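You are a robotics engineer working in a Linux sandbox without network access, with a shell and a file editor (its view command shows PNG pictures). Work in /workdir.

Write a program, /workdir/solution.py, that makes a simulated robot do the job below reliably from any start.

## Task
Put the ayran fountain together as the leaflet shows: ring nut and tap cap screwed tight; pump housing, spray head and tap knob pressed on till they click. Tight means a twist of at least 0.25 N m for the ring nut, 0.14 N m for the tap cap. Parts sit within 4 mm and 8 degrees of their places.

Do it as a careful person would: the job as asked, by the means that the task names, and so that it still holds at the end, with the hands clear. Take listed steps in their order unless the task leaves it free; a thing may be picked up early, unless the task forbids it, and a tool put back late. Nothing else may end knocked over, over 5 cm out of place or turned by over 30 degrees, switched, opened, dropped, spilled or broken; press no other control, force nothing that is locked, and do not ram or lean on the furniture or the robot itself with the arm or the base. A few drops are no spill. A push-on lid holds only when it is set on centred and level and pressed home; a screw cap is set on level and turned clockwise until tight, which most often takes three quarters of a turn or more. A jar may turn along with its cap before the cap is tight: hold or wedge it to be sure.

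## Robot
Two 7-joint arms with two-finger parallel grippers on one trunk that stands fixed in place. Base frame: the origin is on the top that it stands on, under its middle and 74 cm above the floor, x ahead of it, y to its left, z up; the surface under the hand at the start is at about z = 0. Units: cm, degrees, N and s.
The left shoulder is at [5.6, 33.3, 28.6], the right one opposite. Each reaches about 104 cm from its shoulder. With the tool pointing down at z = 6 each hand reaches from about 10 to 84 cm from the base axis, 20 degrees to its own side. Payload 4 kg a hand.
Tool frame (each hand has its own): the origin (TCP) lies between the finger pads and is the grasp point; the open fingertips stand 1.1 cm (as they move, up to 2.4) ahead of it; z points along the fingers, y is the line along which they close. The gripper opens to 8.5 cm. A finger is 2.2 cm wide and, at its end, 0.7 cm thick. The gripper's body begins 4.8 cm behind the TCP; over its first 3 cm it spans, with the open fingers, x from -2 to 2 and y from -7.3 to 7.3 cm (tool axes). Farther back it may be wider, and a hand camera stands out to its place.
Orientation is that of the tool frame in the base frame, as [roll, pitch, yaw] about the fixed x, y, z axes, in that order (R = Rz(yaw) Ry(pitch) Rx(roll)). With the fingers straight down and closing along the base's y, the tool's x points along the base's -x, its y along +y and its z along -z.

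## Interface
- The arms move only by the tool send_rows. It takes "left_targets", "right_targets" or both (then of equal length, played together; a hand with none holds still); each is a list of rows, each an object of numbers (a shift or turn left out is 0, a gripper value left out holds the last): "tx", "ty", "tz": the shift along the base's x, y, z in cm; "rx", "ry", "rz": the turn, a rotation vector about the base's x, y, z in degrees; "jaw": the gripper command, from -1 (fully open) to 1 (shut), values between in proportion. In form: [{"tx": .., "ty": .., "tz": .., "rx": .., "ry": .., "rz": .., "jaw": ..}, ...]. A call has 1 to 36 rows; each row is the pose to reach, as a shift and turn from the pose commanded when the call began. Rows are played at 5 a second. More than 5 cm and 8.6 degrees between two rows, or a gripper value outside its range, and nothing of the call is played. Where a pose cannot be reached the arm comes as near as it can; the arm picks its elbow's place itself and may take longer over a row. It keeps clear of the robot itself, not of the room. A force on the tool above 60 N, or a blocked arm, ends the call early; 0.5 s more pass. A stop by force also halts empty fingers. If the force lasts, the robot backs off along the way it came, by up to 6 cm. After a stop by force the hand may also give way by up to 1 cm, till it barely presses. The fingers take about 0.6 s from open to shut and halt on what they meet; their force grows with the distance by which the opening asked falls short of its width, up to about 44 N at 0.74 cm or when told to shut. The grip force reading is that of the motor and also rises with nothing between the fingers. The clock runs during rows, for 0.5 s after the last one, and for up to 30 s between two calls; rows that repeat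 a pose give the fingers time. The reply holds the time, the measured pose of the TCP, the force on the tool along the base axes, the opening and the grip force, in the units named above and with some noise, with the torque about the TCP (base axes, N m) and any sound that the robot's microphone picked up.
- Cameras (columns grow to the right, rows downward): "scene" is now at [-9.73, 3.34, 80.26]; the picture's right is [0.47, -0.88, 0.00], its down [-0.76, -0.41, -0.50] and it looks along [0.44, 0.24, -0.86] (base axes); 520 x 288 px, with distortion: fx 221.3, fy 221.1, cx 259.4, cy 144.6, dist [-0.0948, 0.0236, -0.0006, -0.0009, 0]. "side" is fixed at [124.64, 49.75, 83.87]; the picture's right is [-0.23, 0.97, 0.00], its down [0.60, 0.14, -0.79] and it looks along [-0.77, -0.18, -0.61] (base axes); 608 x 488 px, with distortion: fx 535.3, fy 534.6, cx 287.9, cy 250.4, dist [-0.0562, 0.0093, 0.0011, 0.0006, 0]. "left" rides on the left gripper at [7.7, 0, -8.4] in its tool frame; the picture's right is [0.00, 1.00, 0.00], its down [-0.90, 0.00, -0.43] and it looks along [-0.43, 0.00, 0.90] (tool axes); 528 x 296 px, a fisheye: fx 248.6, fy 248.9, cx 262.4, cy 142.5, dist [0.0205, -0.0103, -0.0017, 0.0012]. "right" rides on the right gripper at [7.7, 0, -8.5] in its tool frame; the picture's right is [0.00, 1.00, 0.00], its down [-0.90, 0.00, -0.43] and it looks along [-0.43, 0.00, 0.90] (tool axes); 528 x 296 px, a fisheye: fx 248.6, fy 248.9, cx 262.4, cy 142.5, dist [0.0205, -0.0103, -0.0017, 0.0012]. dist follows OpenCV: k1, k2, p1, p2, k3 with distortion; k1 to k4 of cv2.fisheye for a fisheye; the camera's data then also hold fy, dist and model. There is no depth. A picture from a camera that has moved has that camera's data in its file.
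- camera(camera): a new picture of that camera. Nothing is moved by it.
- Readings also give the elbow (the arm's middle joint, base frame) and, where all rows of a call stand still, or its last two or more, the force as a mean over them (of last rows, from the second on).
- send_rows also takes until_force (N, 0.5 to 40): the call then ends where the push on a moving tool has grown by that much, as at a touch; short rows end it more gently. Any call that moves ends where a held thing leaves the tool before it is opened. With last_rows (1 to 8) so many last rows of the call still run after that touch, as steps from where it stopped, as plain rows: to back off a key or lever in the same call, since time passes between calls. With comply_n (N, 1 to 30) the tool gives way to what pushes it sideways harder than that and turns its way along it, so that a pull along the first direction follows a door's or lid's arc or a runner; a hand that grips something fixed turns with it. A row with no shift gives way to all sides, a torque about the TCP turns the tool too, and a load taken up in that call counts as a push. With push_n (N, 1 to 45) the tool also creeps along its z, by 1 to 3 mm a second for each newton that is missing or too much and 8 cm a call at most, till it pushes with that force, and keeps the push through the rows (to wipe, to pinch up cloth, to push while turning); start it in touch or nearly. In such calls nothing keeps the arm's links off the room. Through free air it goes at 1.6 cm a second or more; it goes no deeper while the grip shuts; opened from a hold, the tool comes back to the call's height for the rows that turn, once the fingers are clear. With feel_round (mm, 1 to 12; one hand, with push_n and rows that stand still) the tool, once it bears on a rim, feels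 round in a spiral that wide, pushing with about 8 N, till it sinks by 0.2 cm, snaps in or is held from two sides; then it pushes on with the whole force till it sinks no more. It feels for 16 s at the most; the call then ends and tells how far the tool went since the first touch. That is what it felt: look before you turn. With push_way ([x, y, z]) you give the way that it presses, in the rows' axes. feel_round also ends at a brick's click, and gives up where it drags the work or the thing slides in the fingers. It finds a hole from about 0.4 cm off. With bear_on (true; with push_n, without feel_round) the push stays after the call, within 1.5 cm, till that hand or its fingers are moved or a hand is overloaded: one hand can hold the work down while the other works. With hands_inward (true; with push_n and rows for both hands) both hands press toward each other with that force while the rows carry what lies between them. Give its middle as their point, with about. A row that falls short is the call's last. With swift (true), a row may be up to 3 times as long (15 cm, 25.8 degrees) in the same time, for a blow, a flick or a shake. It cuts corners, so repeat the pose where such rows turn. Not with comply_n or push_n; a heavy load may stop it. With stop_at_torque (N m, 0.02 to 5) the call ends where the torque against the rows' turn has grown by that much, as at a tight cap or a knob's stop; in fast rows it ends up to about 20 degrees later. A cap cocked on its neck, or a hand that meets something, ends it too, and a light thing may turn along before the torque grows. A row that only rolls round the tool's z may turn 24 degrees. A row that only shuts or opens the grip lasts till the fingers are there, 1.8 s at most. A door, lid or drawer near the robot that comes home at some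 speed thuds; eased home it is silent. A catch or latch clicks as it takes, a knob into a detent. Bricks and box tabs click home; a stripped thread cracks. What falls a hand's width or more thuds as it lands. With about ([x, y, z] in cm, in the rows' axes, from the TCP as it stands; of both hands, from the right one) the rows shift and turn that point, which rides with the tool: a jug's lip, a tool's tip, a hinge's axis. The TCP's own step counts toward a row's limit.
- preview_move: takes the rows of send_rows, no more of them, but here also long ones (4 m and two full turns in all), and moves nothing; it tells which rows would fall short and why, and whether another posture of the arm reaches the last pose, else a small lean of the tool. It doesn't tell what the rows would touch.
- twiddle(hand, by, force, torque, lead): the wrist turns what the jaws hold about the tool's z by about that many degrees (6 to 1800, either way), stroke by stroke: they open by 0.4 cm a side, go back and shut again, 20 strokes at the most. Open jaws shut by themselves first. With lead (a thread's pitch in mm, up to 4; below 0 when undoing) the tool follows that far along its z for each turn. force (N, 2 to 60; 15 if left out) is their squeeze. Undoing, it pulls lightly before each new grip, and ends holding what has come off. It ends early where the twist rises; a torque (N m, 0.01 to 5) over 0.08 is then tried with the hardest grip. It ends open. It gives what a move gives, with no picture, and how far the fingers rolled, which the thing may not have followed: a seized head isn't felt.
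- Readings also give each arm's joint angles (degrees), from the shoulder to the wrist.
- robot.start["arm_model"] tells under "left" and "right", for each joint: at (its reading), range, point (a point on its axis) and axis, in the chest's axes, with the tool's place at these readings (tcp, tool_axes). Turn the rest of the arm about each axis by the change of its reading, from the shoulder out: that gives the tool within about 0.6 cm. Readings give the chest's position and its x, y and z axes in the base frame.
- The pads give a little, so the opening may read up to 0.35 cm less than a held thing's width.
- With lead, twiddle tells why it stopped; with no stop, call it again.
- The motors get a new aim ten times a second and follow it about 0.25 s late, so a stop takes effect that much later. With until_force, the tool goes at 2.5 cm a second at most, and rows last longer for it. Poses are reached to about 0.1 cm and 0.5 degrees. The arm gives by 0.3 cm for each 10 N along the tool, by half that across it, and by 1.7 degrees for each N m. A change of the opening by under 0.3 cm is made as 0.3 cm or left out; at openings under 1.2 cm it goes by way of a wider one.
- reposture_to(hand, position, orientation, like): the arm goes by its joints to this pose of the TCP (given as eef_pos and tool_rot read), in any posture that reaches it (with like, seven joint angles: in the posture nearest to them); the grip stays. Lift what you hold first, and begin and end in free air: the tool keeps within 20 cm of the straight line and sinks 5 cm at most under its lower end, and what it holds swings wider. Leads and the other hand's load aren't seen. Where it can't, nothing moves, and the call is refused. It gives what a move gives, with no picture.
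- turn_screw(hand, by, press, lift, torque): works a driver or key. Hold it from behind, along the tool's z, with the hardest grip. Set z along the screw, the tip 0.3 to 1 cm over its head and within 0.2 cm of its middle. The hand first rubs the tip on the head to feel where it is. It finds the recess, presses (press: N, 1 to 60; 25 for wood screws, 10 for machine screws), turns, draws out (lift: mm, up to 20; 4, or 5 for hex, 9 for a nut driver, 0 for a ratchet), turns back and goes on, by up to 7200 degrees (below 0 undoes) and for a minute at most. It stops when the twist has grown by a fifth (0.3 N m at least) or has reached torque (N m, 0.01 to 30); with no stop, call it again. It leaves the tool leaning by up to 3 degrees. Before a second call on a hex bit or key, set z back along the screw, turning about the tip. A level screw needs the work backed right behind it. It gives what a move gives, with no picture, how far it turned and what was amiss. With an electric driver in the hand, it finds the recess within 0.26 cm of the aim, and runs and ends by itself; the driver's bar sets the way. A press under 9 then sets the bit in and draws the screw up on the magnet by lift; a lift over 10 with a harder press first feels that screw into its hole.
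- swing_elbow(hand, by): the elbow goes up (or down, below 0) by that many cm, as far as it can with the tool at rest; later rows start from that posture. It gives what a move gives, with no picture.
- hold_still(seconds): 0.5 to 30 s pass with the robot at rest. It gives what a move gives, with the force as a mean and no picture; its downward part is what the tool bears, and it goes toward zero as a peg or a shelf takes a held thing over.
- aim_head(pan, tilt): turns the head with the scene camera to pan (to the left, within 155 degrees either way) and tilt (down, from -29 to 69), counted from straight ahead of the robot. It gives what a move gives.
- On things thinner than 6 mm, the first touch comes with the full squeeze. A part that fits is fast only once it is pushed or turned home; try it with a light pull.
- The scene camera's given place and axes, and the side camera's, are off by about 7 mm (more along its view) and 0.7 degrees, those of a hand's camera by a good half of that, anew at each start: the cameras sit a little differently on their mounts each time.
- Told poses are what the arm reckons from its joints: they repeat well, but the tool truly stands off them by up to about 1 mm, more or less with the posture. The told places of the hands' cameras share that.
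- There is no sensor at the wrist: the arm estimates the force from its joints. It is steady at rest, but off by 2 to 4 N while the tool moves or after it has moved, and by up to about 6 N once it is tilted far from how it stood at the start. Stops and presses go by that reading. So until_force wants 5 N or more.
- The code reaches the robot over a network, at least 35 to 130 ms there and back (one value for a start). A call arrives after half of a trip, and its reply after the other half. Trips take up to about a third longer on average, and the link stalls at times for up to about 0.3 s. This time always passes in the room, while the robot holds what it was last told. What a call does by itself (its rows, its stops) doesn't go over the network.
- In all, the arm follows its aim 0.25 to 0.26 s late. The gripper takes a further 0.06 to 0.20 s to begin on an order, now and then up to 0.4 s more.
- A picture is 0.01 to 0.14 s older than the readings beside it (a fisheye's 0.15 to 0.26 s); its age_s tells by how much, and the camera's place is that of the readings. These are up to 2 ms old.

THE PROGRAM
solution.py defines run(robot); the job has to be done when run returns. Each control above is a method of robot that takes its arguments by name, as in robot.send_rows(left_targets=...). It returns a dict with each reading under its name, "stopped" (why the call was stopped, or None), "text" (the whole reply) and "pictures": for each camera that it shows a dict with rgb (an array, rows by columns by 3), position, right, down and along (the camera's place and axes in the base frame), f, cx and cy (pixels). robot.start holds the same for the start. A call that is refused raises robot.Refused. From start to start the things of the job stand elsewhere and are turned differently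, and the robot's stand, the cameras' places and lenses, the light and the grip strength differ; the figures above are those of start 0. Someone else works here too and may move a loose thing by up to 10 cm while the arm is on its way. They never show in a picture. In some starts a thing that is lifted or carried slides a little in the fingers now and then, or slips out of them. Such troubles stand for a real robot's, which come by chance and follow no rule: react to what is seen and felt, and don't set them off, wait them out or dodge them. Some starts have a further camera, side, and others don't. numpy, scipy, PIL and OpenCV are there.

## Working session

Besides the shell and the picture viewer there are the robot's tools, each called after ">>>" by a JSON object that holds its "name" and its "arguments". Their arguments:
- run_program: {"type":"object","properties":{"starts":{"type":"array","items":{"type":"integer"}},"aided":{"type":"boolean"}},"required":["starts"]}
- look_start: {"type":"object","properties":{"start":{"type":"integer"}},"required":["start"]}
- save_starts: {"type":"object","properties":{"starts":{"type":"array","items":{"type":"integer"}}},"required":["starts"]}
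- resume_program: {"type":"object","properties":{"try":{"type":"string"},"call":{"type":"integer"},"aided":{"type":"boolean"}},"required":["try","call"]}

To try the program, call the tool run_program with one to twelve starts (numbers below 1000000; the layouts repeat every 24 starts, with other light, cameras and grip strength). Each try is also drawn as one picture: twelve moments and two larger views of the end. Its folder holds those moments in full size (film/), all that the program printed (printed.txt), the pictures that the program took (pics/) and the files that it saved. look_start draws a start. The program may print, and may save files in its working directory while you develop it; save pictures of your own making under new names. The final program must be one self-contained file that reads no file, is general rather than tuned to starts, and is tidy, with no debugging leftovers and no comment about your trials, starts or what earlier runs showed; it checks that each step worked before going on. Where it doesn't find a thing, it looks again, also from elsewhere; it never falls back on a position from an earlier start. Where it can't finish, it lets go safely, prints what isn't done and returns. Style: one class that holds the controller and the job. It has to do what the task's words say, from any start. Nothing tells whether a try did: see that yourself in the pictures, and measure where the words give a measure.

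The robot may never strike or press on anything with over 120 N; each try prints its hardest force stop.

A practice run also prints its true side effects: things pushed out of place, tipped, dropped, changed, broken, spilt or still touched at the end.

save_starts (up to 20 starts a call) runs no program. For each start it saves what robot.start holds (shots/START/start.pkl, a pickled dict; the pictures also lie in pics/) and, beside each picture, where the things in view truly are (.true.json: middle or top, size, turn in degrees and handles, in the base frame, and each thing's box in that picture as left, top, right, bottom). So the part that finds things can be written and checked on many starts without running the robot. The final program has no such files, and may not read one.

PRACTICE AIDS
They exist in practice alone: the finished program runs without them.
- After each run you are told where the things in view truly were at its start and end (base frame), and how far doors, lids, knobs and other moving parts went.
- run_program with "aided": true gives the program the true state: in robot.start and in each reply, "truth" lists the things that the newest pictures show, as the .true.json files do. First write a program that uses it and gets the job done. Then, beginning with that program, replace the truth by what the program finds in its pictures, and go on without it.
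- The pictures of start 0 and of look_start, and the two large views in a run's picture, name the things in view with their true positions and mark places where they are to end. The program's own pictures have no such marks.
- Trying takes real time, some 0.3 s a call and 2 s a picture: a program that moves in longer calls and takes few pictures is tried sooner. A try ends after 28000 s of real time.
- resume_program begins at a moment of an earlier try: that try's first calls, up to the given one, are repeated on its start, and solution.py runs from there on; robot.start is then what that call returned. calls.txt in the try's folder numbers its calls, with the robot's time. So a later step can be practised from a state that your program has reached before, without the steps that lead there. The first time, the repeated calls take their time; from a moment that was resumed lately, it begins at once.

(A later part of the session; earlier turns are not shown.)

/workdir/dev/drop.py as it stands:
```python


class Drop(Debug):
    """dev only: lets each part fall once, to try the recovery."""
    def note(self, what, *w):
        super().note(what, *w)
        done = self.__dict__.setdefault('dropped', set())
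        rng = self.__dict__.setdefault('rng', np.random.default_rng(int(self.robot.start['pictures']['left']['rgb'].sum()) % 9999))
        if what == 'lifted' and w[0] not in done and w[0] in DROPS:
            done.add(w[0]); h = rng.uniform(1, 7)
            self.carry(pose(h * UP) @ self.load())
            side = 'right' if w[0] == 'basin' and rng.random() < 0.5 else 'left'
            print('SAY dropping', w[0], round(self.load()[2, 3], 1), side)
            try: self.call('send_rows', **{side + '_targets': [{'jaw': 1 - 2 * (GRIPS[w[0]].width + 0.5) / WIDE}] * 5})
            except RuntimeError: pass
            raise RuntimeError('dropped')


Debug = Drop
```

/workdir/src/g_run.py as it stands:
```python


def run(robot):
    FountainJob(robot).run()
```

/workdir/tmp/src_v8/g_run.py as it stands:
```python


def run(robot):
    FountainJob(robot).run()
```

```bash
cd /workdir && cp -r src tmp/src_v9 && ls src dev runs | head -120 && wc -l src/* && cat dev/mk.sh
```

```text
dev:
ba.py
base.py
blot.py
cam.py
data.py
debug.py
dif.py
dif2.py
dig.py
drop.py
dry.py
ed.py
f.sh
gk.py
gk2.py
gk3.py
gk4.py
h.py
inh2.py
inhand.py
ins.py
ins2.py
ins3.py
lie.py
lie2.py
lm.py
meas.py
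mk.sh
off.py
pr.py
seat.py
shp.py
sr.py
srch.py
state.py
t1.py
t2.py
t3.py
t4.py
t5.py
t6.py
t7.py
t8.py
tint.py
tune.py
v1.py
x1.py
x2.py
x3.py
x4.py
x5.py
xd.py
xd.sh
xg.py
xg.sh
xr.py
xr.sh
xs.sh

runs:
003_start0
004_start7
005_start7
006_start7
007_start7
008_start7
009_start7
010_start7
011_start7
012_start7
013_start7
014_start7
015_start7
016_start7
017_start7
018_start102
018_start106
018_start111
018_start119
018_start96
018_start97
019_start7
020_start7
021_start7
022_start7
023_start100
023_start101
023_start104
023_start105
023_start106
023_start119
023_start96
023_start97
023_start98
023_start99
024_start105
024_start126
024_start131
025_start126
025_start132
025_start133
026_start132
027_start132
028_start126
028_start132
028_start251
028_start253
028_start254
028_start255
028_start256
028_start257
028_start258
028_start259
028_start260
028_start261
029_start251
029_start254
029_start255
029_start260
  390 src/a_head.py
   19 src/b_class.py
  137 src/c_vision.py
  232 src/d_find.py
  111 src/e_motion.py
  562 src/f_job.py
    4 src/g_run.py
 1455 total
#!/bin/bash
cd /workdir
cat src/[a-f]_*.py > solution.py
if [ "$1" = final ]; then cat src/g_run.py >> solution.py; else cat dev/debug.py >> solution.py; fi
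if [ "$1" = drop ]; then cat dev/drop.py >> solution.py; echo "DROPS = '$2'.split()" >> solution.py; fi
python -m py_compile solution.py && wc -l solution.py
```

```bash
cd /workdir && cat src/a_head* src/b_class* src/c_vision*
```

```text
"""Puts the ayran fountain together, guided by the camera on the left hand.

Lengths are in cm, angles in degrees. A pose is a 4 x 4 matrix. A thing's own frame has its origin
in the middle of its foot, z up and x the way it faces. A hand's frame has its origin at the TCP,
z up along the arm and its camera towards -x. A stance is a pose as [x, y, z, yaw, pitch, roll].
"""
from collections import namedtuple
from functools import cache
from itertools import chain, islice, product
from types import SimpleNamespace

import cv2
import numpy as np
from scipy.optimize import least_squares
from scipy.spatial.transform import Rotation

UP = np.array([0.0, 0.0, 1.0])
SIDES = {'left': 1, 'right': -1}
SHOULDER, UPPER_ARM, FOREARM, WRIST = np.array([6.0, 33.0, 28.6]), 42.1, 31.4, 30.95
WIDE, FINGER = 8.5, 2.2
PARKED = (48, -30, 44), -120  # where the right hand waits
CLEAR = 15.0  # the height at which the hands cross the table, in case something has been moved
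ATTEMPTS = 8

# Shapes are made of upright solids. "edges" names the lines that a picture shows of a solid:
# t and b the edges of its top and bottom, r its rims and s its sides where they are part of the
# shape's contour; with f they count only from afar.
Solid = namedtuple('Solid', 'z0 z1 r0 r1 wall x y half_x half_y edges')


def drum(z0, z1, r0, r1=None, wall=0.0, at=(0.0, 0.0), edges='trs'):
    return Solid(z0, z1, r0, r0 if r1 is None else r1, wall, *at, 0.0, 0.0, edges)


def box(z0, z1, size, wall=0.0, at=(0.0, 0.0), edges='t'):
    return Solid(z0, z1, 0.0, 0.0, wall, *at, size[0] / 2, size[1] / 2, edges)


TAP = TRAY_SEAT = 14.8
SHAPES = {
    'fountain': [box(0, 1.2, (28, 19), at=(4.5, 0)), box(1.2, 2.0, (6.6, 10), wall=0.4, at=(TRAY_SEAT, 0), edges=''),
                 box(11.5, 13, (3.8, 3), at=(10.5, 0), edges=''), box(13, 16.55, (1.3, 3), at=(11.75, 0), edges=''),
                 drum(1.2, 13.2, 8.9, edges=''), drum(13.2, 13.6, 7.36, edges='t'), drum(13.2, 14.25, 8.57, wall=1.21, edges='t'),
                 drum(13.5, 16.6, 2.3, edges=''), drum(16.6, 16.85, 2.3, 2.1, edges='t'), drum(16.85, 18.7, 0.3, edges='')],
    'block': [*[drum(2.6, 2.7, 0.95, at=(0, y), edges='t') for y in (-2.8, 2.8)], box(0, 2.7, (5, 11))],
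    'tray': [box(0, 0.3, (5.6, 9), edges='b'), box(0, 2.2, (5.6, 9), wall=0.3)],
    'grid': [box(0, 0.4, (4.5, 7.3), edges='tf'), box(0, 0.4, (4.5, 8.1), edges='b'),
             *[box(0, 2, (4.5, 0.4), at=(0, y), edges='ts') for y in (-3.85, 3.85)]],
    'gasket': [drum(0, 0.75, 2.88, wall=0.43)],
    'basin': [drum(0, 0.15, 7.5, wall=5.05, edges='t'), box(0.5, 2, (5.5, 1.4), at=(11, 0), edges=''),
              *[box(4.6, 5.6, (3.9, 2.6), at=(0, y)) for y in (-11.5, 11.5)],
              drum(0, 5.7, 1.2, wall=0.47, at=(TAP, 0)), drum(0, 6, 7.7, 10.65, wall=0.38, edges='t')],
    'nut': [drum(0, 1.45, 2.9, wall=0.51)],
    'impeller': [drum(0, 0.3, 1.9, edges='tbrs'), drum(0.3, 1.65, 0.72, wall=0.42, edges='t')],
    'housing': [drum(0, 3.0, 2.7, wall=0.45, edges='brs'), drum(2.6, 3.0, 2.7, edges='t'), drum(3.0, 5.25, 1.25, wall=0.42)],
    'riser': [drum(3.6, 4.0, 1.3), drum(0, 10.5, 0.8, wall=0.2)],
    'dish': [drum(0, 0.3, 3.3, edges='t'), drum(0, 1.4, 3.4, 4.58, wall=0.3), drum(0.3, 3.35, 1.3, wall=0.48)],
    'head': [drum(0, 1.2, 1.2, wall=0.37, edges='brs'), drum(1.2, 1.95, 2.0, edges='tbrs'), drum(1.95, 2.7, 2.0, 0.8, edges='rs')],
    'piston': [drum(0, 3.2, 0.7), drum(3.2, 8.2, 0.4)],
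    'cap': [drum(0, 1.55, 1.59, wall=0.33, edges='brs'), drum(1.25, 1.55, 1.59, wall=1.13, edges='tb')],
    'knob': [drum(0, 1.8, 1.15, 1.2, wall=0.68, edges='brs'), drum(1.8, 2.1, 1.2, 1.0, edges='rs'), drum(2.1, 2.4, 1.0, 0.6, edges='rs')],
}
ROBOT = [drum(0, 12, 5), drum(12, 80, 2.5), *[drum(*size, at=(6, y)) for size in ((0, 22, 5.2), (22, 36, 7)) for y in (-33, 33)]]
LEAFLET = [Solid(0, 27, 10, 0, 0, -45, 65, 30, 25, '')]  # the room kept free for it behind the hindmost part
# After how many degrees a thing looks the same again, and the step in which its turn is searched for.
TURNS = {'fountain': (360, 3), 'basin': (360, 4), 'block': (180, 6), 'tray': (180, 6), 'grid': (180, 6)}

# A thing seen from above: a ring of its colour at a height, from "hole" to "inner", and none of it beyond "outer".
Blot = namedtuple('Blot', 'colour height hole inner outer')
BLOTS = {
    'fountain': Blot('dark', 14.2, 7.4, 8.5, 9.0), 'basin': Blot('copper', 4.0, 0, 9.0, 11.5),
    'block': Blot('wood', 2.0, 0, 2.6, 6.2), 'tray': Blot('blue', 1.2, 0, 2.8, 5.3),
    'dish': Blot('copper', 1.0, 0, 4.0, 5.0), 'gasket': Blot('red', 0.4, 2.3, 3.0, 3.3),
    'impeller': Blot('blue', 0.5, 0, 1.7, 2.3), 'housing': Blot('white', 2.8, 0, 2.3, 3.6),
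    'cap': Blot('gold', 1.0, 0, 1.5, 2.0), 'head': Blot('gold', 1.7, 0, 1.8, 2.4),
    'nut': Blot('dark', 0.75, 2.2, 3.0, 3.4), 'knob': Blot('dark', 1.2, 0, 1.1, 1.7),
    'grid': Blot('striped', 0.4, 0, 2.2, 4.9), 'riser': Blot('shiny', 1.2, 0, 1.5, 5.5), 'piston': Blot('white', 0.7, 0, 1.2, 4.4),
}
HUES = {'red': (4, 14), 'copper': (45, 8), 'wood': (62, 6), 'gold': (84, 12), 'blue': (225, 20)}

# How a part is taken: the fingertips' height over its foot, how far off its middle they pinch a wall,
# the opening beforehand, the width then held, and how far the hand may lean.
Grip = namedtuple('Grip', 'height aside opening width lean')
GRIPS = {
    'tray': Grip(1.5, 4.35, 1.8, 0.3, 25), 'grid': Grip(0.9, 3.87, 1.8, 0.4, 25), 'gasket': Grip(0.2, 2.54, 2.0, 0.65, 0),
    'basin': Grip(3.4, 11.9, 6.0, 4.0, 0), 'nut': Grip(0.35, 0, 7.2, 5.88, 16), 'impeller': Grip(0.03, 0, 5.2, 3.77, 24),
    'housing': Grip(3.2, 0, 4.2, 2.47, 25), 'riser': Grip(7.6, 0, 3.2, 1.61, 40), 'dish': Grip(1.3, 0, 4.0, 2.57, 30),
    'head': Grip(0.7, 0, 5.4, 4.0, 40), 'piston': Grip(6.0, 0, 2.4, 0.84, 40), 'cap': Grip(0.3, 0, 4.6, 3.19, 0),
    'knob': Grip(0.4, 0, 3.8, 2.4, 15),
}
# The leaflet's steps: what a part goes onto, and its foot's height where it meets that, where the hand
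# leaves it, and where it is home. Fingertips that far apart then feel for it at that height over its foot.
Step = namedtuple('Step', 'onto entry rest home apart felt')
STEPS = {
    'tray': Step('fountain', 2.0, 1.2, 1.2, None, None), 'grid': Step('tray', 3.4, 2.6, 2.6, None, None),
    'gasket': Step('fountain', 16.85, 16.65, 13.5, 5.0, 0.75), 'basin': Step('fountain', 18.7, 14.3, 14.3, None, None),
    'nut': Step('fountain', 16.85, 15.3, 14.7, 5.0, 1.5), 'impeller': Step('fountain', 18.7, 16.9, 16.9, 1.0, 1.65),
    'housing': Step('fountain', 18.7, 16.45, 16.3, 3.2, 3.0), 'riser': Step('housing', 21.55, 19.35, 19.35, 0.5, 10.5),
    'dish': Step('riser', 29.85, 23.35, 23.35, 2.0, 3.35), 'head': Step('riser', 29.85, 29.3, 28.6, 0.5, 2.7),
    'piston': Step('basin', 20.05, 19.7, 14.9, 0.0, 8.15), 'cap': Step('piston', 23.05, 19.4, 18.9, 1.6, 1.6),
    'knob': Step('piston', 23.05, 22.05, 21.9, 0.0, 2.35),
}
# A part that has fallen: the tilts at which it rests by itself, and where along it it is pinched, with its width there.
Fall = namedtuple('Fall', 'rests pinches')
FALLS = {
    'tray': Fall((0, 90, 180), {1.1: 5.6}), 'grid': Fall((0, 90, 180), {0.6: 4.55}), 'gasket': Fall((0,), {}),
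    'nut': Fall((0, 90, 180), {0.75: 5.88}), 'impeller': Fall((0, 103, 180), {0.4: 3.77}), 'dish': Fall((0,), {2.4: 2.57}),
    'housing': Fall((0, 90, 180), {1.5: 5.4, 4.4: 2.47}), 'head': Fall((0, 90, 180), {1.5: 4.0}),
    'riser': Fall((0, 94, 180), dict.fromkeys((1.5, 5.8, 7.0, 8.2, 9.4), 1.61)), 'cap': Fall((0, 90, 180), {0.8: 3.19}),
    'piston': Fall((0, 90), {1.5: 1.4, 4.9: 0.84, 6.0: 0.84, 7.2: 0.84}), 'knob': Fall((0, 90, 180), {1.0: 2.4}),
}
DECKS = {'fountain': (7.4, 13.5), 'basin': (9.0, 14.7)}  # radius and height of the floor on which a part may land
RODS = ('riser', 'piston')  # they come standing in the drying block
AHEAD = {'tray': TRAY_SEAT, 'piston': TAP}  # how far ahead of the middle of what it goes onto a part sits
GUIDED = ('basin', 'nut', 'impeller', 'riser', 'dish')  # nothing can stop them in the last cm before they rest
SCREWS = {'nut': (0.5, 30, 1.0), 'cap': (0.3, 25, 1.67)}  # twist in N m, squeeze in N, pitch in mm
CLICKS = ('housing', 'head', 'knob')
PUSHES, CLICK_PUSHES = (12, 14, 20, 30, 40), (25, 33, 40, 40)

# Rounds of [x, y, yaw] from which the left hand looks over the table.
SURVEYS = (((35, 76, -90), (35, 48, -90), (35, 22, -90), (35, -10, -90), (35, -8, -270), (35, 18, -270), (35, 44, -270), (35, 62, -270)),
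           ((24, 78, -180), (42, 70, -180), (50, 45, -180), (30, 50, -180), (48, 15, -180), (24, 8, -180), (30, -14, -180)))
CELL = 0.4
TABLE = np.stack(np.meshgrid(np.arange(-6, 66, CELL), np.arange(-46, 100, CELL), [0.0]), -1)[:, :, 0]


def heading(angle):
    angle = np.radians(angle)
    return np.stack([np.cos(angle), np.sin(angle), 0 * angle], -1)


def pose(position=(0, 0, 0), yaw=0.0, pitch=0.0, roll=0.0):
    """A pose, or a stack of them where any of the arguments is a list."""
    turns = np.stack(np.broadcast_arrays(yaw, pitch, roll), -1)
    result = np.tile(np.eye(4), np.broadcast_shapes(turns.shape[:-1], np.shape(position)[:-1]) + (1, 1))
    result[..., :3, :3] = Rotation.from_euler('ZYX', turns, degrees=True).as_matrix()
    result[..., :3, 3] = position
    return result


HOLES = pose([(0, 2.8, 0.5), (0, -2.8, 0.5)])  # where rods stand in the drying block


def angles(frame):
    return Rotation.from_matrix(frame[:3, :3]).as_euler('ZYX', degrees=True)


def into_base(frame, points):
    return np.asarray(points) @ frame[:3, :3].T + frame[:3, 3]


def into_frame(frame, points):
    return (np.asarray(points) - frame[:3, 3]) @ frame[:3, :3]


def spread_over(frames, points):
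    """Points of a frame, in the base frame, for each of a stack of its poses."""
    return points @ frames[:, :3, :3].transpose(0, 2, 1) + frames[:, None, :3, 3]


def tip_reach(width):
    """How far the fingertips stand ahead of the TCP at this opening."""
    return np.sqrt(5.75 ** 2 - (width / 2 - 0.565) ** 2) - 3.3


def hand_spheres(width):
    """Rows of [x, y, z, radius] that cover a hand at this opening."""
    tip, pad = -tip_reach(width), width / 2
    finger = [(x, pad + 0.35, tip + z, 0.38) for x in (-0.75, 0, 0.75) for z in (0.38, 1.0, 1.6, 2.2)]
    finger += [(x, pad + 0.9, tip + z, 0.45) for x in (-0.4, 0.4) for z in (1.1, 2.0)]
    finger += [(x, pad + y, tip + z, r) for x in (-0.6, 0.6) for y, z, r in ((0.6, 3.1, 0.65), (1.0, 4.0, 0.9))]
    finger += [(x, y, z, r) for x in (-0.7, 0.7)
               for y, z, r in ((pad + 1.9, tip + 5.3, 1.3), (pad / 2 + 3.6, tip / 2 + 6.4, 1.4), (5.4, 8.2, 1.5))]
    body = [(0, y, 7.2, 2.4) for y in (-2, 2)] + [(0, 0, 11.5, 4.2), (-8.3, 0, 9.7, 2), (-6, 0, 13, 2.5), (3.5, 0, 10.3, 2.4)]
    body += [(0, 0, z, 4.8) for z in (15, 19, 23, 27, 31)]
    return np.array(finger + [(x, -y, z, r) for x, y, z, r in finger] + body)


def gap(solids, points):
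    """Distance from points, in a shape's own frame, to that shape; below 0 inside it."""
    nearest = np.full(points.shape[:-1], np.inf)
    for s in solids:
        x, y, z = abs(points[..., 0] - s.x) - s.half_x, abs(points[..., 1] - s.y) - s.half_y, points[..., 2]
        side = np.hypot(np.maximum(x, 0), np.maximum(y, 0)) + np.minimum(np.maximum(x, y), 0)
        side -= np.interp(z, (s.z0, s.z1), (s.r0, s.r1))
        if s.wall:
            side = np.maximum(side, -side - s.wall)
        over = np.maximum(s.z0 - z, z - s.z1)
        nearest = np.minimum(nearest, np.hypot(np.maximum(side, 0), np.maximum(over, 0)) + np.minimum(np.maximum(side, over), 0))
    return nearest


def line(start, end, spacing):
    """Rows of [point, tangent] along a straight edge."""
    step = np.subtract(end, start)
    length = np.linalg.norm(step)
    count = max(int(length / spacing), 1)
    return np.c_[start + np.outer((np.arange(count) + 0.5) / count, step), np.tile(step / length, (count, 1))]


def corners(s, z, inset=0.0):
    return [s.x, s.y, z] + np.array([(1, 1, 0), (-1, 1, 0), (-1, -1, 0), (1, -1, 0)]) * [s.half_x - inset, s.half_y - inset, 0]


def rim(s, z, inset, spacing):
    """Rows of [point, tangent] round a solid at a height, that far inside its skin."""
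    if s.half_x:
        ends = corners(s, z, inset)
        return np.vstack([line(ends[i - 1], ends[i], spacing) for i in range(4)])
    radius = np.interp(z, (s.z0, s.z1), (s.r0, s.r1)) - inset
    turn = np.linspace(0, 360, int(np.clip(2 * np.pi * radius / spacing, 12, 96)), endpoint=False)
    return np.c_[[s.x, s.y, z] + radius * heading(turn), heading(turn + 90)]


def sides(s, eye):
    """The ends of the upright lines along which an eye may see a solid end."""
    if s.half_x:
        return zip(corners(s, s.z0), corners(s, s.z1))
    away = eye[:2] - (s.x, s.y)
    grazing = (s.r0 - (s.r0 - s.r1) / (s.z1 - s.z0) * (eye[2] - s.z0)) / (np.linalg.norm(away) + 1e-6)
    if abs(grazing) >= 1:
        return []
    outward = heading(np.degrees(np.arctan2(away[1], away[0]) + np.arccos(grazing) * np.array([-1, 1])))
    return zip([s.x, s.y, s.z0] + s.r0 * outward, [s.x, s.y, s.z1] + s.r1 * outward)


def outline(solids, eye, spacing):
    """Rows of [point, tangent] along the edges that an eye sees of a shape, in its own frame."""
    creases, contours = [np.empty((0, 6))], [np.empty((0, 6))]
    for s in solids:
        if 'f' in s.edges and spacing < 0.4:
            continue
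        underside = 'b' in s.edges and eye[2] < s.z0
        for inset in {0.0, s.wall}:
            if 't' in s.edges:
                creases.append(rim(s, s.z1, inset, spacing))
            if underside:
                creases.append(rim(s, s.z0, inset, spacing))
            if 'r' in s.edges:
                contours += [rim(s, z, inset, spacing) for z in [s.z0] * (not underside) + [s.z1] * ('t' not in s.edges)]
        if 's' in s.edges:
            contours += [line(foot, top, 1.5 * spacing) for foot, top in sides(s, eye)]
    creases, contours = np.vstack(creases), np.vstack(contours)
    contours = contours[unhidden(solids, contours[:, :3], 2 * contours[:, :3] - eye)]
    edges = np.vstack([creases, contours])
    return edges[unhidden(solids, edges[:, :3], eye)]


def unhidden(solids, points, eye, steps=np.linspace(0.25, 4.5, 36) ** 2):
    """Whether the sight from each point to the eye is free of a shape at these distances."""
    rays = eye - points
    rays = rays / np.linalg.norm(rays, axis=-1, keepdims=True)
    return gap(solids, points[:, None] + rays[:, None] * steps[:, None]).min(-1) > -0.012


@cache
def skin(name):
    """Points spread over a thing's outside."""
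    return np.vstack([rim(s, z, 0, 2.5)[:, :3] for s in SHAPES[name] for z in np.linspace(s.z0, s.z1, 2 + int((s.z1 - s.z0) / 3))])


@cache
def resting(name, tilt):
    """The pose of a thing that lies at this tilt on the table, with its middle over the origin and its top towards x."""
    frame = pose(pitch=tilt) @ pose(yaw=90)
    return pose((-middle_of(name, frame)[0], 0, -into_base(frame, skin(name))[:, 2].min())) @ frame


def rests_of(name):
< truncated lines 270-293 >
..., 2].argmax()], np.degrees(np.arctan2(frame[1, 2], frame[0, 2])))
    return hinge @ pose(pitch=-min(tilt_of(frame), 16)) @ np.linalg.inv(hinge) @ frame


def alike(name, frame, other):
    """Whether two poses of a thing are much the same, apart from a turn about its own z."""
    return np.linalg.norm(middle_of(name, frame) - middle_of(name, other)) < 0.45 and frame[:3, 2] @ other[:3, 2] > np.cos(np.radians(6))


def tip_height(hands, opening, width):
    """How high the fingertips' lowest corner comes at poses of a hand that closes from an opening to a width."""
    ends = [(x, y, -tip_reach(width)) for x in (-FINGER / 2, FINGER / 2) for y in (-opening / 2 - 0.6, opening / 2 + 0.6)]
    return hands[..., 2, 3] + (hands[..., 2, :3] @ np.transpose(ends)).min(-1)


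def righting_holds(name, tilt, aim, leans=(-30, -20, -10, 0, 5, 9, 13, 20, 30)):
    """The grips, and a hand's poses in a fallen part's frame, with which it can be taken at one tilt and left at another."""
    rests = resting(name, tilt), resting(name, aim)
    if name == 'gasket':  # it squashes, so its wall is pinched, from above or from outside
        grip = Grip(0.38, 2.6, 1.8, 0.85, 0)
        for roll, way in product((0, -70, -80, -90), (0, 180)):
            yield grip, pose((0, grip.aside, grip.height), roll=roll) @ pose((tip_reach(grip.width) - 0.35) * UP, way)
    for (place, width), way, lean in product(FALLS[name].pinches.items(), (1, -1), leans):
        grip, pinch, reach = Grip(place, 0, width + 1.5, width, lean), place * UP, tip_reach(width)
        hand = pose(into_base(rests[0], pinch), 90 - 90 * way, lean + way * (tilt - aim) / 2)
        hold = np.linalg.inv(rests[0]) @ hand @ pose((reach - 0.9) * UP)
        for rest in rests:
            hold = pose(max(0.15 - tip_height(rest @ hold, grip.opening, width), 0) * rest[2, :3]) @ hold
        spheres = hand_spheres(grip.opening)
        if into_frame(hold, pinch)[2] > -reach and min(gap(SHAPES[name], into_base(hold, spheres[:, :3])) - spheres[:, 3]) > 0:
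            yield grip, hold


def joints(hands, side):
    """The arm's joint angles, with the elbow up, at poses of its hand."""
    sign = SIDES[side]
    x, y, z = (hands[..., :3, 3] + WRIST * hands[..., :3, 2] - SHOULDER * [1, sign, 1]).T
    bend = np.arccos(np.clip((x * x + y * y + z * z - UPPER_ARM ** 2 - FOREARM ** 2) / (2 * UPPER_ARM * FOREARM), -1, 1))
    lift = np.arctan2(np.hypot(x, y), z) - np.arctan2(FOREARM * np.sin(bend), UPPER_ARM + FOREARM * np.cos(bend))
    swing, lift, bend = np.degrees([np.arctan2(y, x), lift, bend])
    wrist = np.linalg.inv(pose(yaw=swing, pitch=lift + bend)) @ hands @ pose(pitch=180)
    roll, tilt, twist = Rotation.from_matrix(wrist[..., :3, :3]).as_euler('ZYZ', degrees=True).T
    return np.stack([-sign * swing, lift, 0 * lift, bend, sign * roll, tilt, sign * (twist % 360 - 180)], -1)


def strain(hands, side):
    """How far poses of a hand take its arm towards the joints' limits; 0 where it is at ease."""
    swing, lift, _, bend, roll, tilt, twist = joints(hands, side).T
    elbow = SHOULDER[0] + UPPER_ARM * np.sin(np.radians(lift)) * np.cos(np.radians(swing))
    beyond = np.array([abs(swing) - 115, 25 - bend, bend - 136, abs(roll) - 100, 20 - tilt, tilt - 106, abs(twist) - 145, -4 - elbow])
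    return (np.maximum(beyond / 6, 0) ** 2).sum(0)


def stance(hand, side, arm=None):
    """A hand's pose as a stance whose yaw tells how far the wrist is wound."""
    arm = joints(hand, side) if arm is None else arm
    yaw, pitch, roll = angles(hand)
    wound = -SIDES[side] * (arm[0] + arm[6]) - 180
    return np.r_[hand[:3, 3], yaw + 360 * round((wound - yaw) / 360), pitch, roll]


def backed(place, distance):
    """A stance drawn back along its own z."""
    return place + np.r_[distance * pose((0, 0, 0), *place[3:])[:3, 2], 0, 0, 0]


def arc(start, end, bulge, side):
    """Stances along which the wrist swings round the shoulder, farther out by a share on the way."""
    shares = np.linspace(0, 1, 25)
    places = start + np.outer(shares, end - start)
    wrists = places[:, :3] + WRIST * pose((0, 0, 0), *places[:, 3:].T)[:, :3, 2] - SHOULDER * [1, SIDES[side], 1]
    straight = wrists[:, 0] + 1j * wrists[:, 1]
    detour = straight[0] * (straight[-1] / straight[0]) ** shares * (1 + bulge * np.sin(np.pi * shares)) - straight
    places[:, :2] += np.c_[detour.real, detour.imag]
    return places


def paced(legs, step):
    """Poses along legs of stances, no more than step cm and 8 degrees apart."""
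    places = []
    for leg in map(np.array, legs):
        change = abs(np.diff(leg, axis=0))
        effort = np.maximum(np.linalg.norm(change[:, :3], axis=1) / step, np.hypot(change[:, 3] + change[:, 5], change[:, 4]) / 8)
        effort = np.r_[0, np.cumsum(effort + 1e-9)]
        marks = np.linspace(0, effort[-1], 1 + int(np.ceil(effort[-1])))[1:]
        places.append(np.transpose([np.interp(marks, effort, column) for column in leg.T]))
    places = np.vstack(places)
    return pose(places[:, :3], *places[:, 3:].T)


def sample(image, pixels):
    pixels = pixels.astype(np.float32)
    return cv2.remap(image, pixels[..., 0], pixels[..., 1], cv2.INTER_LINEAR)


def ramp(value, zero, one):
    return np.clip((value - zero) / (one - zero), 0, 1)



class FountainJob:
    """The controller and the job. A step that fails raises a RuntimeError that says what went wrong."""

    def __init__(self, robot):
        self.robot = robot
        self.now = robot.start    # the latest readings
        self.heard = ''           # the sounds since the last part was taken
        self.mount = np.eye(4)    # how the left camera sits off its told place
        self.table = np.zeros(3)  # the table's colour, as in a view's light
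        self.things = {}          # name: pose, of all that is not in the hand
        self.homes = []           # the points of the table at which things stood at the start
        self.hindmost = 0.0       # the x of the hindmost of those, or of a part that has strayed behind them
        self.placed = []          # the parts that are on the fountain
        self.held = None          # the gripped part: name, grip, the pose it came from, the hands' poses there, its pose in the left hand
        self.dice = np.random.default_rng(0)  # varies the choice among equally good grips on a fallen part
        self.unsure = False       # whether something has gone wrong since things were last seen

    # ------------------------------------------------------------------ pictures

    def view_of(self, picture, hand, width):
        view = SimpleNamespace(hand=hand, camera=np.eye(4), lens=picture['dist'],
                               focal=np.array([picture['f'], picture['fy']]), middle=np.array([picture['cx'], picture['cy']]))
        view.camera[:3] = np.transpose([picture['right'], picture['down'], picture['along'], picture['position']])
        rgb = cv2.GaussianBlur(picture['rgb'].astype(np.float32), (0, 0), 0.5) + 8
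        view.light = np.log(rgb)
        level = cv2.GaussianBlur(rgb.mean(2, keepdims=True), (0, 0), 5)[..., None] + 8
        dx, dy = (cv2.Sobel(rgb, cv2.CV_32F, *order, scale=1 / 8) / level for order in ((1, 0), (0, 1)))
        view.slopes = np.dstack([(dx * dx).mean(2), (dx * dy).mean(2), (dy * dy).mean(2)])
        rows, columns = np.indices(view.light.shape[:2])
        view.free = (np.hypot(columns - view.middle[0], rows - view.middle[1]) < 255).astype(np.float32)
        view.free[[0, 1, -2, -1]] = 0
        spheres = hand_spheres(width)
        spheres = spheres[spheres[:, 2] < 6]
        centres = into_base(hand, spheres[:, :3])
        sizes = view.focal[0] * spheres[:, 3] / np.linalg.norm(centres - self.eye(view), axis=1)
        for pixel, size in zip(self.project(view, centres), sizes):
            cv2.circle(view.free, tuple(int(p) for p in pixel), int(size) + 3, 0, -1)
        return view

    def eye(self, view):
        return (view.camera @ self.mount)[:3, 3]

    def project(self, view, points, mount=None):
        """The fisheye picture's pixels of points in the base frame."""
        seen = into_frame(view.camera @ (self.mount if mount is None else mount), points)
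        aside = np.hypot(seen[..., 0], seen[..., 1]) + 1e-9
        angle = np.arctan2(aside, seen[..., 2])
        spread = angle * np.polyval([*view.lens[3::-1], 1], np.minimum(angle, 1.3) ** 2) / aside
        return seen[..., :2] * spread[..., None] * view.focal + view.middle

    def in_sight(self, view, name, points):
        """Which points of a thing lie in a view, clear of the fingers and of the other things."""
        keep = sample(view.free, self.project(view, points)[None])[0] > 0.9 if len(points) else np.zeros(0, bool)
        for other, place in [*self.things.items(), *([(self.held.name, view.hand @ self.held.grasp)] if self.held else [])]:
            if other == name or not keep.any():
                continue
            shown, eye = into_frame(place, points[keep]), into_frame(place, self.eye(view))
            middle, steps = shown.mean(0), np.arange(0.1, min(np.linalg.norm(eye - shown, axis=1).min(), 32), 0.3)
            sight = middle + np.outer(steps, eye - middle) / np.linalg.norm(eye - middle)
            near = gap(SHAPES[other], sight) < np.linalg.norm(shown - middle, axis=1).max()
            if near.any():
                keep[keep] = unhidden(SHAPES[other], shown, eye, steps[near])
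        return keep

    def edges_in(self, view, name, frame, solids=None):
        """A thing's edges that a view should show: points in its own frame, pixels, and normals in the picture."""
        eye = into_frame(frame, self.eye(view))
        solids = solids or SHAPES[name]
        edges = outline(solids, eye, np.linalg.norm(eye - solids[-1].z1 * UP) / 70)
        points = into_base(frame, edges[:, :3])
        pixels = self.project(view, points)
        keep = self.in_sight(view, name, points)
        along = self.project(view, into_base(frame, edges[:, :3] + 0.01 * edges[:, 3:])) - pixels
        normals = along[:, ::-1] * [1, -1] / (np.linalg.norm(along, axis=1, keepdims=True) + 1e-9)
        return edges[keep, :3], pixels[keep], normals[keep]

    @staticmethod
    def contrast(view, pixels, normals):
        """How strongly the picture changes along the normals, and across them."""
        xx, xy, yy = np.moveaxis(sample(view.slopes, pixels), -1, 0)
        x, y = normals[..., 0], normals[..., 1]
        along = np.maximum(xx * x * x + 2 * xy * x * y + yy * y * y, 0)
        return np.sqrt(along), np.sqrt(np.maximum(xx + yy - along, 0))

    def best_shift(self, view, pixels, normals, roam):
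        """The shift, of up to roam pixels, that lays expected edges best on the picture's, and how well."""
        steps = np.linspace(-roam, roam, 2 * min(int(roam), 12) + 1)
        shifts = np.stack(np.meshgrid(steps, steps), -1).reshape(-1, 2)
        along, across = self.contrast(view, pixels[:, None] + shifts, normals[:, None])
        clear = np.maximum(along - across - 0.006, 0)
        scores = (clear / (clear + 0.04)).sum(0) / (len(pixels) + 10) * (1 - 0.1 * (shifts ** 2).sum(1) / roam ** 2)
        return shifts[scores.argmax()], scores.max()

    def nearest_edges(self, view, pixels, normals, reach):
        """For each expected edge point, how far along its normal the picture has an edge, and how clearly."""
        offsets = np.arange(-reach - 1, reach + 1.1, 0.5)
        along, across = self.contrast(view, pixels[:, None] + normals[:, None] * offsets[:, None], normals[:, None])
        before, here, after = along[:, :-2], along[:, 1:-1], along[:, 2:]
        clear = np.maximum(here - across[:, 1:-1] - 0.006, 0)
        peaks = ((here >= before) & (here > after)) * clear / (clear + 0.025)
        best = np.arange(len(pixels)), (peaks * np.exp(-0.5 * (offsets[1:-1] / reach) ** 2)).argmax(1)
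        nudge = (before - after)[best] / np.minimum((before - 2 * here + after)[best], -1e-9) / 4
        return offsets[1:-1][best[1]] + np.clip(nudge, -0.5, 0.5), peaks[best]

    def fit(self, name, views, placing, slack, roam=0.0, solids=None):
        """Lays a thing's edges on those in the views, which may be off by roam cm at first.

        placing(x, view) gives the thing's pose and the camera's mount for the unknowns x, which are expected
        to lie within slack of 0. Returns x and the share of the thing's edges that the views bear out.
        """
        x, slack, support = np.zeros(len(slack)), np.array(slack, float), 0.0
        for reach in (3.0, 2.5, 1.5, 1.5):
            matches = []
            for view in views:
                frame, mount = placing(x, view)
                points, _, normals = self.edges_in(view, name, frame, solids)
                if len(points) < 8:
                    continue
                pixels = self.project(view, into_base(frame, points), mount)
                if roam:
                    scale = view.focal[0] / np.linalg.norm(self.eye(view) - into_base(frame, points.mean(0)))
                    pixels += self.best_shift(view, pixels, normals, roam * scale)[0]
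                offsets, weights = self.nearest_edges(view, pixels, normals, reach)
                matches.append((view, points, normals, (pixels * normals).sum(1) + offsets, weights))
            if not matches:
                return x, 0.0

            def misses(trial):
                return np.concatenate([(self.project(view, into_base(frame, points), mount) * normals).sum(1) - found
                                       for view, points, normals, found, _ in matches for frame, mount in [placing(trial, view)]])

            weights = np.concatenate([match[-1] for match in matches])
            x = least_squares(lambda trial: np.r_[misses(trial) * weights, 0.3 * trial / slack], x, x_scale=slack,
                              loss='soft_l1' if roam else 'cauchy', f_scale=reach / 4, max_nfev=10).x
            support, roam = np.mean(ramp(weights, 0.1, 0.4) * ramp(abs(misses(x)), 1.6, 0.8)), 0.0
        return x, support

    def settle(self, name, frame, views, roam=1.0, solids=None):
        """Where, near this pose and at its height, a thing stands in the views, and how well they bear it out."""
        def moved(x):
            return pose([x[0], x[1], 0]) @ frame @ pose(yaw=x[2] * (name in TURNS))
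        x, support = self.fit(name, views, lambda x, view: (moved(x), self.mount), (2, 2, 10), roam, solids)
        return moved(x), support

    def calibrate(self, views):
        """Finds how the camera sits on the hand, and the fountain's place, from views all round the fountain."""
        fountain, mount = self.things['fountain'], self.mount

        def placing(x, view=None):
            return fountain @ pose([x[0], x[1], 0], x[2]), mount @ pose(x[3:6], *x[6:])
        x, support = self.fit('fountain', views, placing, (2, 2, 5, 0.5, 0.5, 0.5, 0.5, 0.5, 0.5), roam=1.6)
        self.things['fountain'], self.mount = placing(x)
        return support
```

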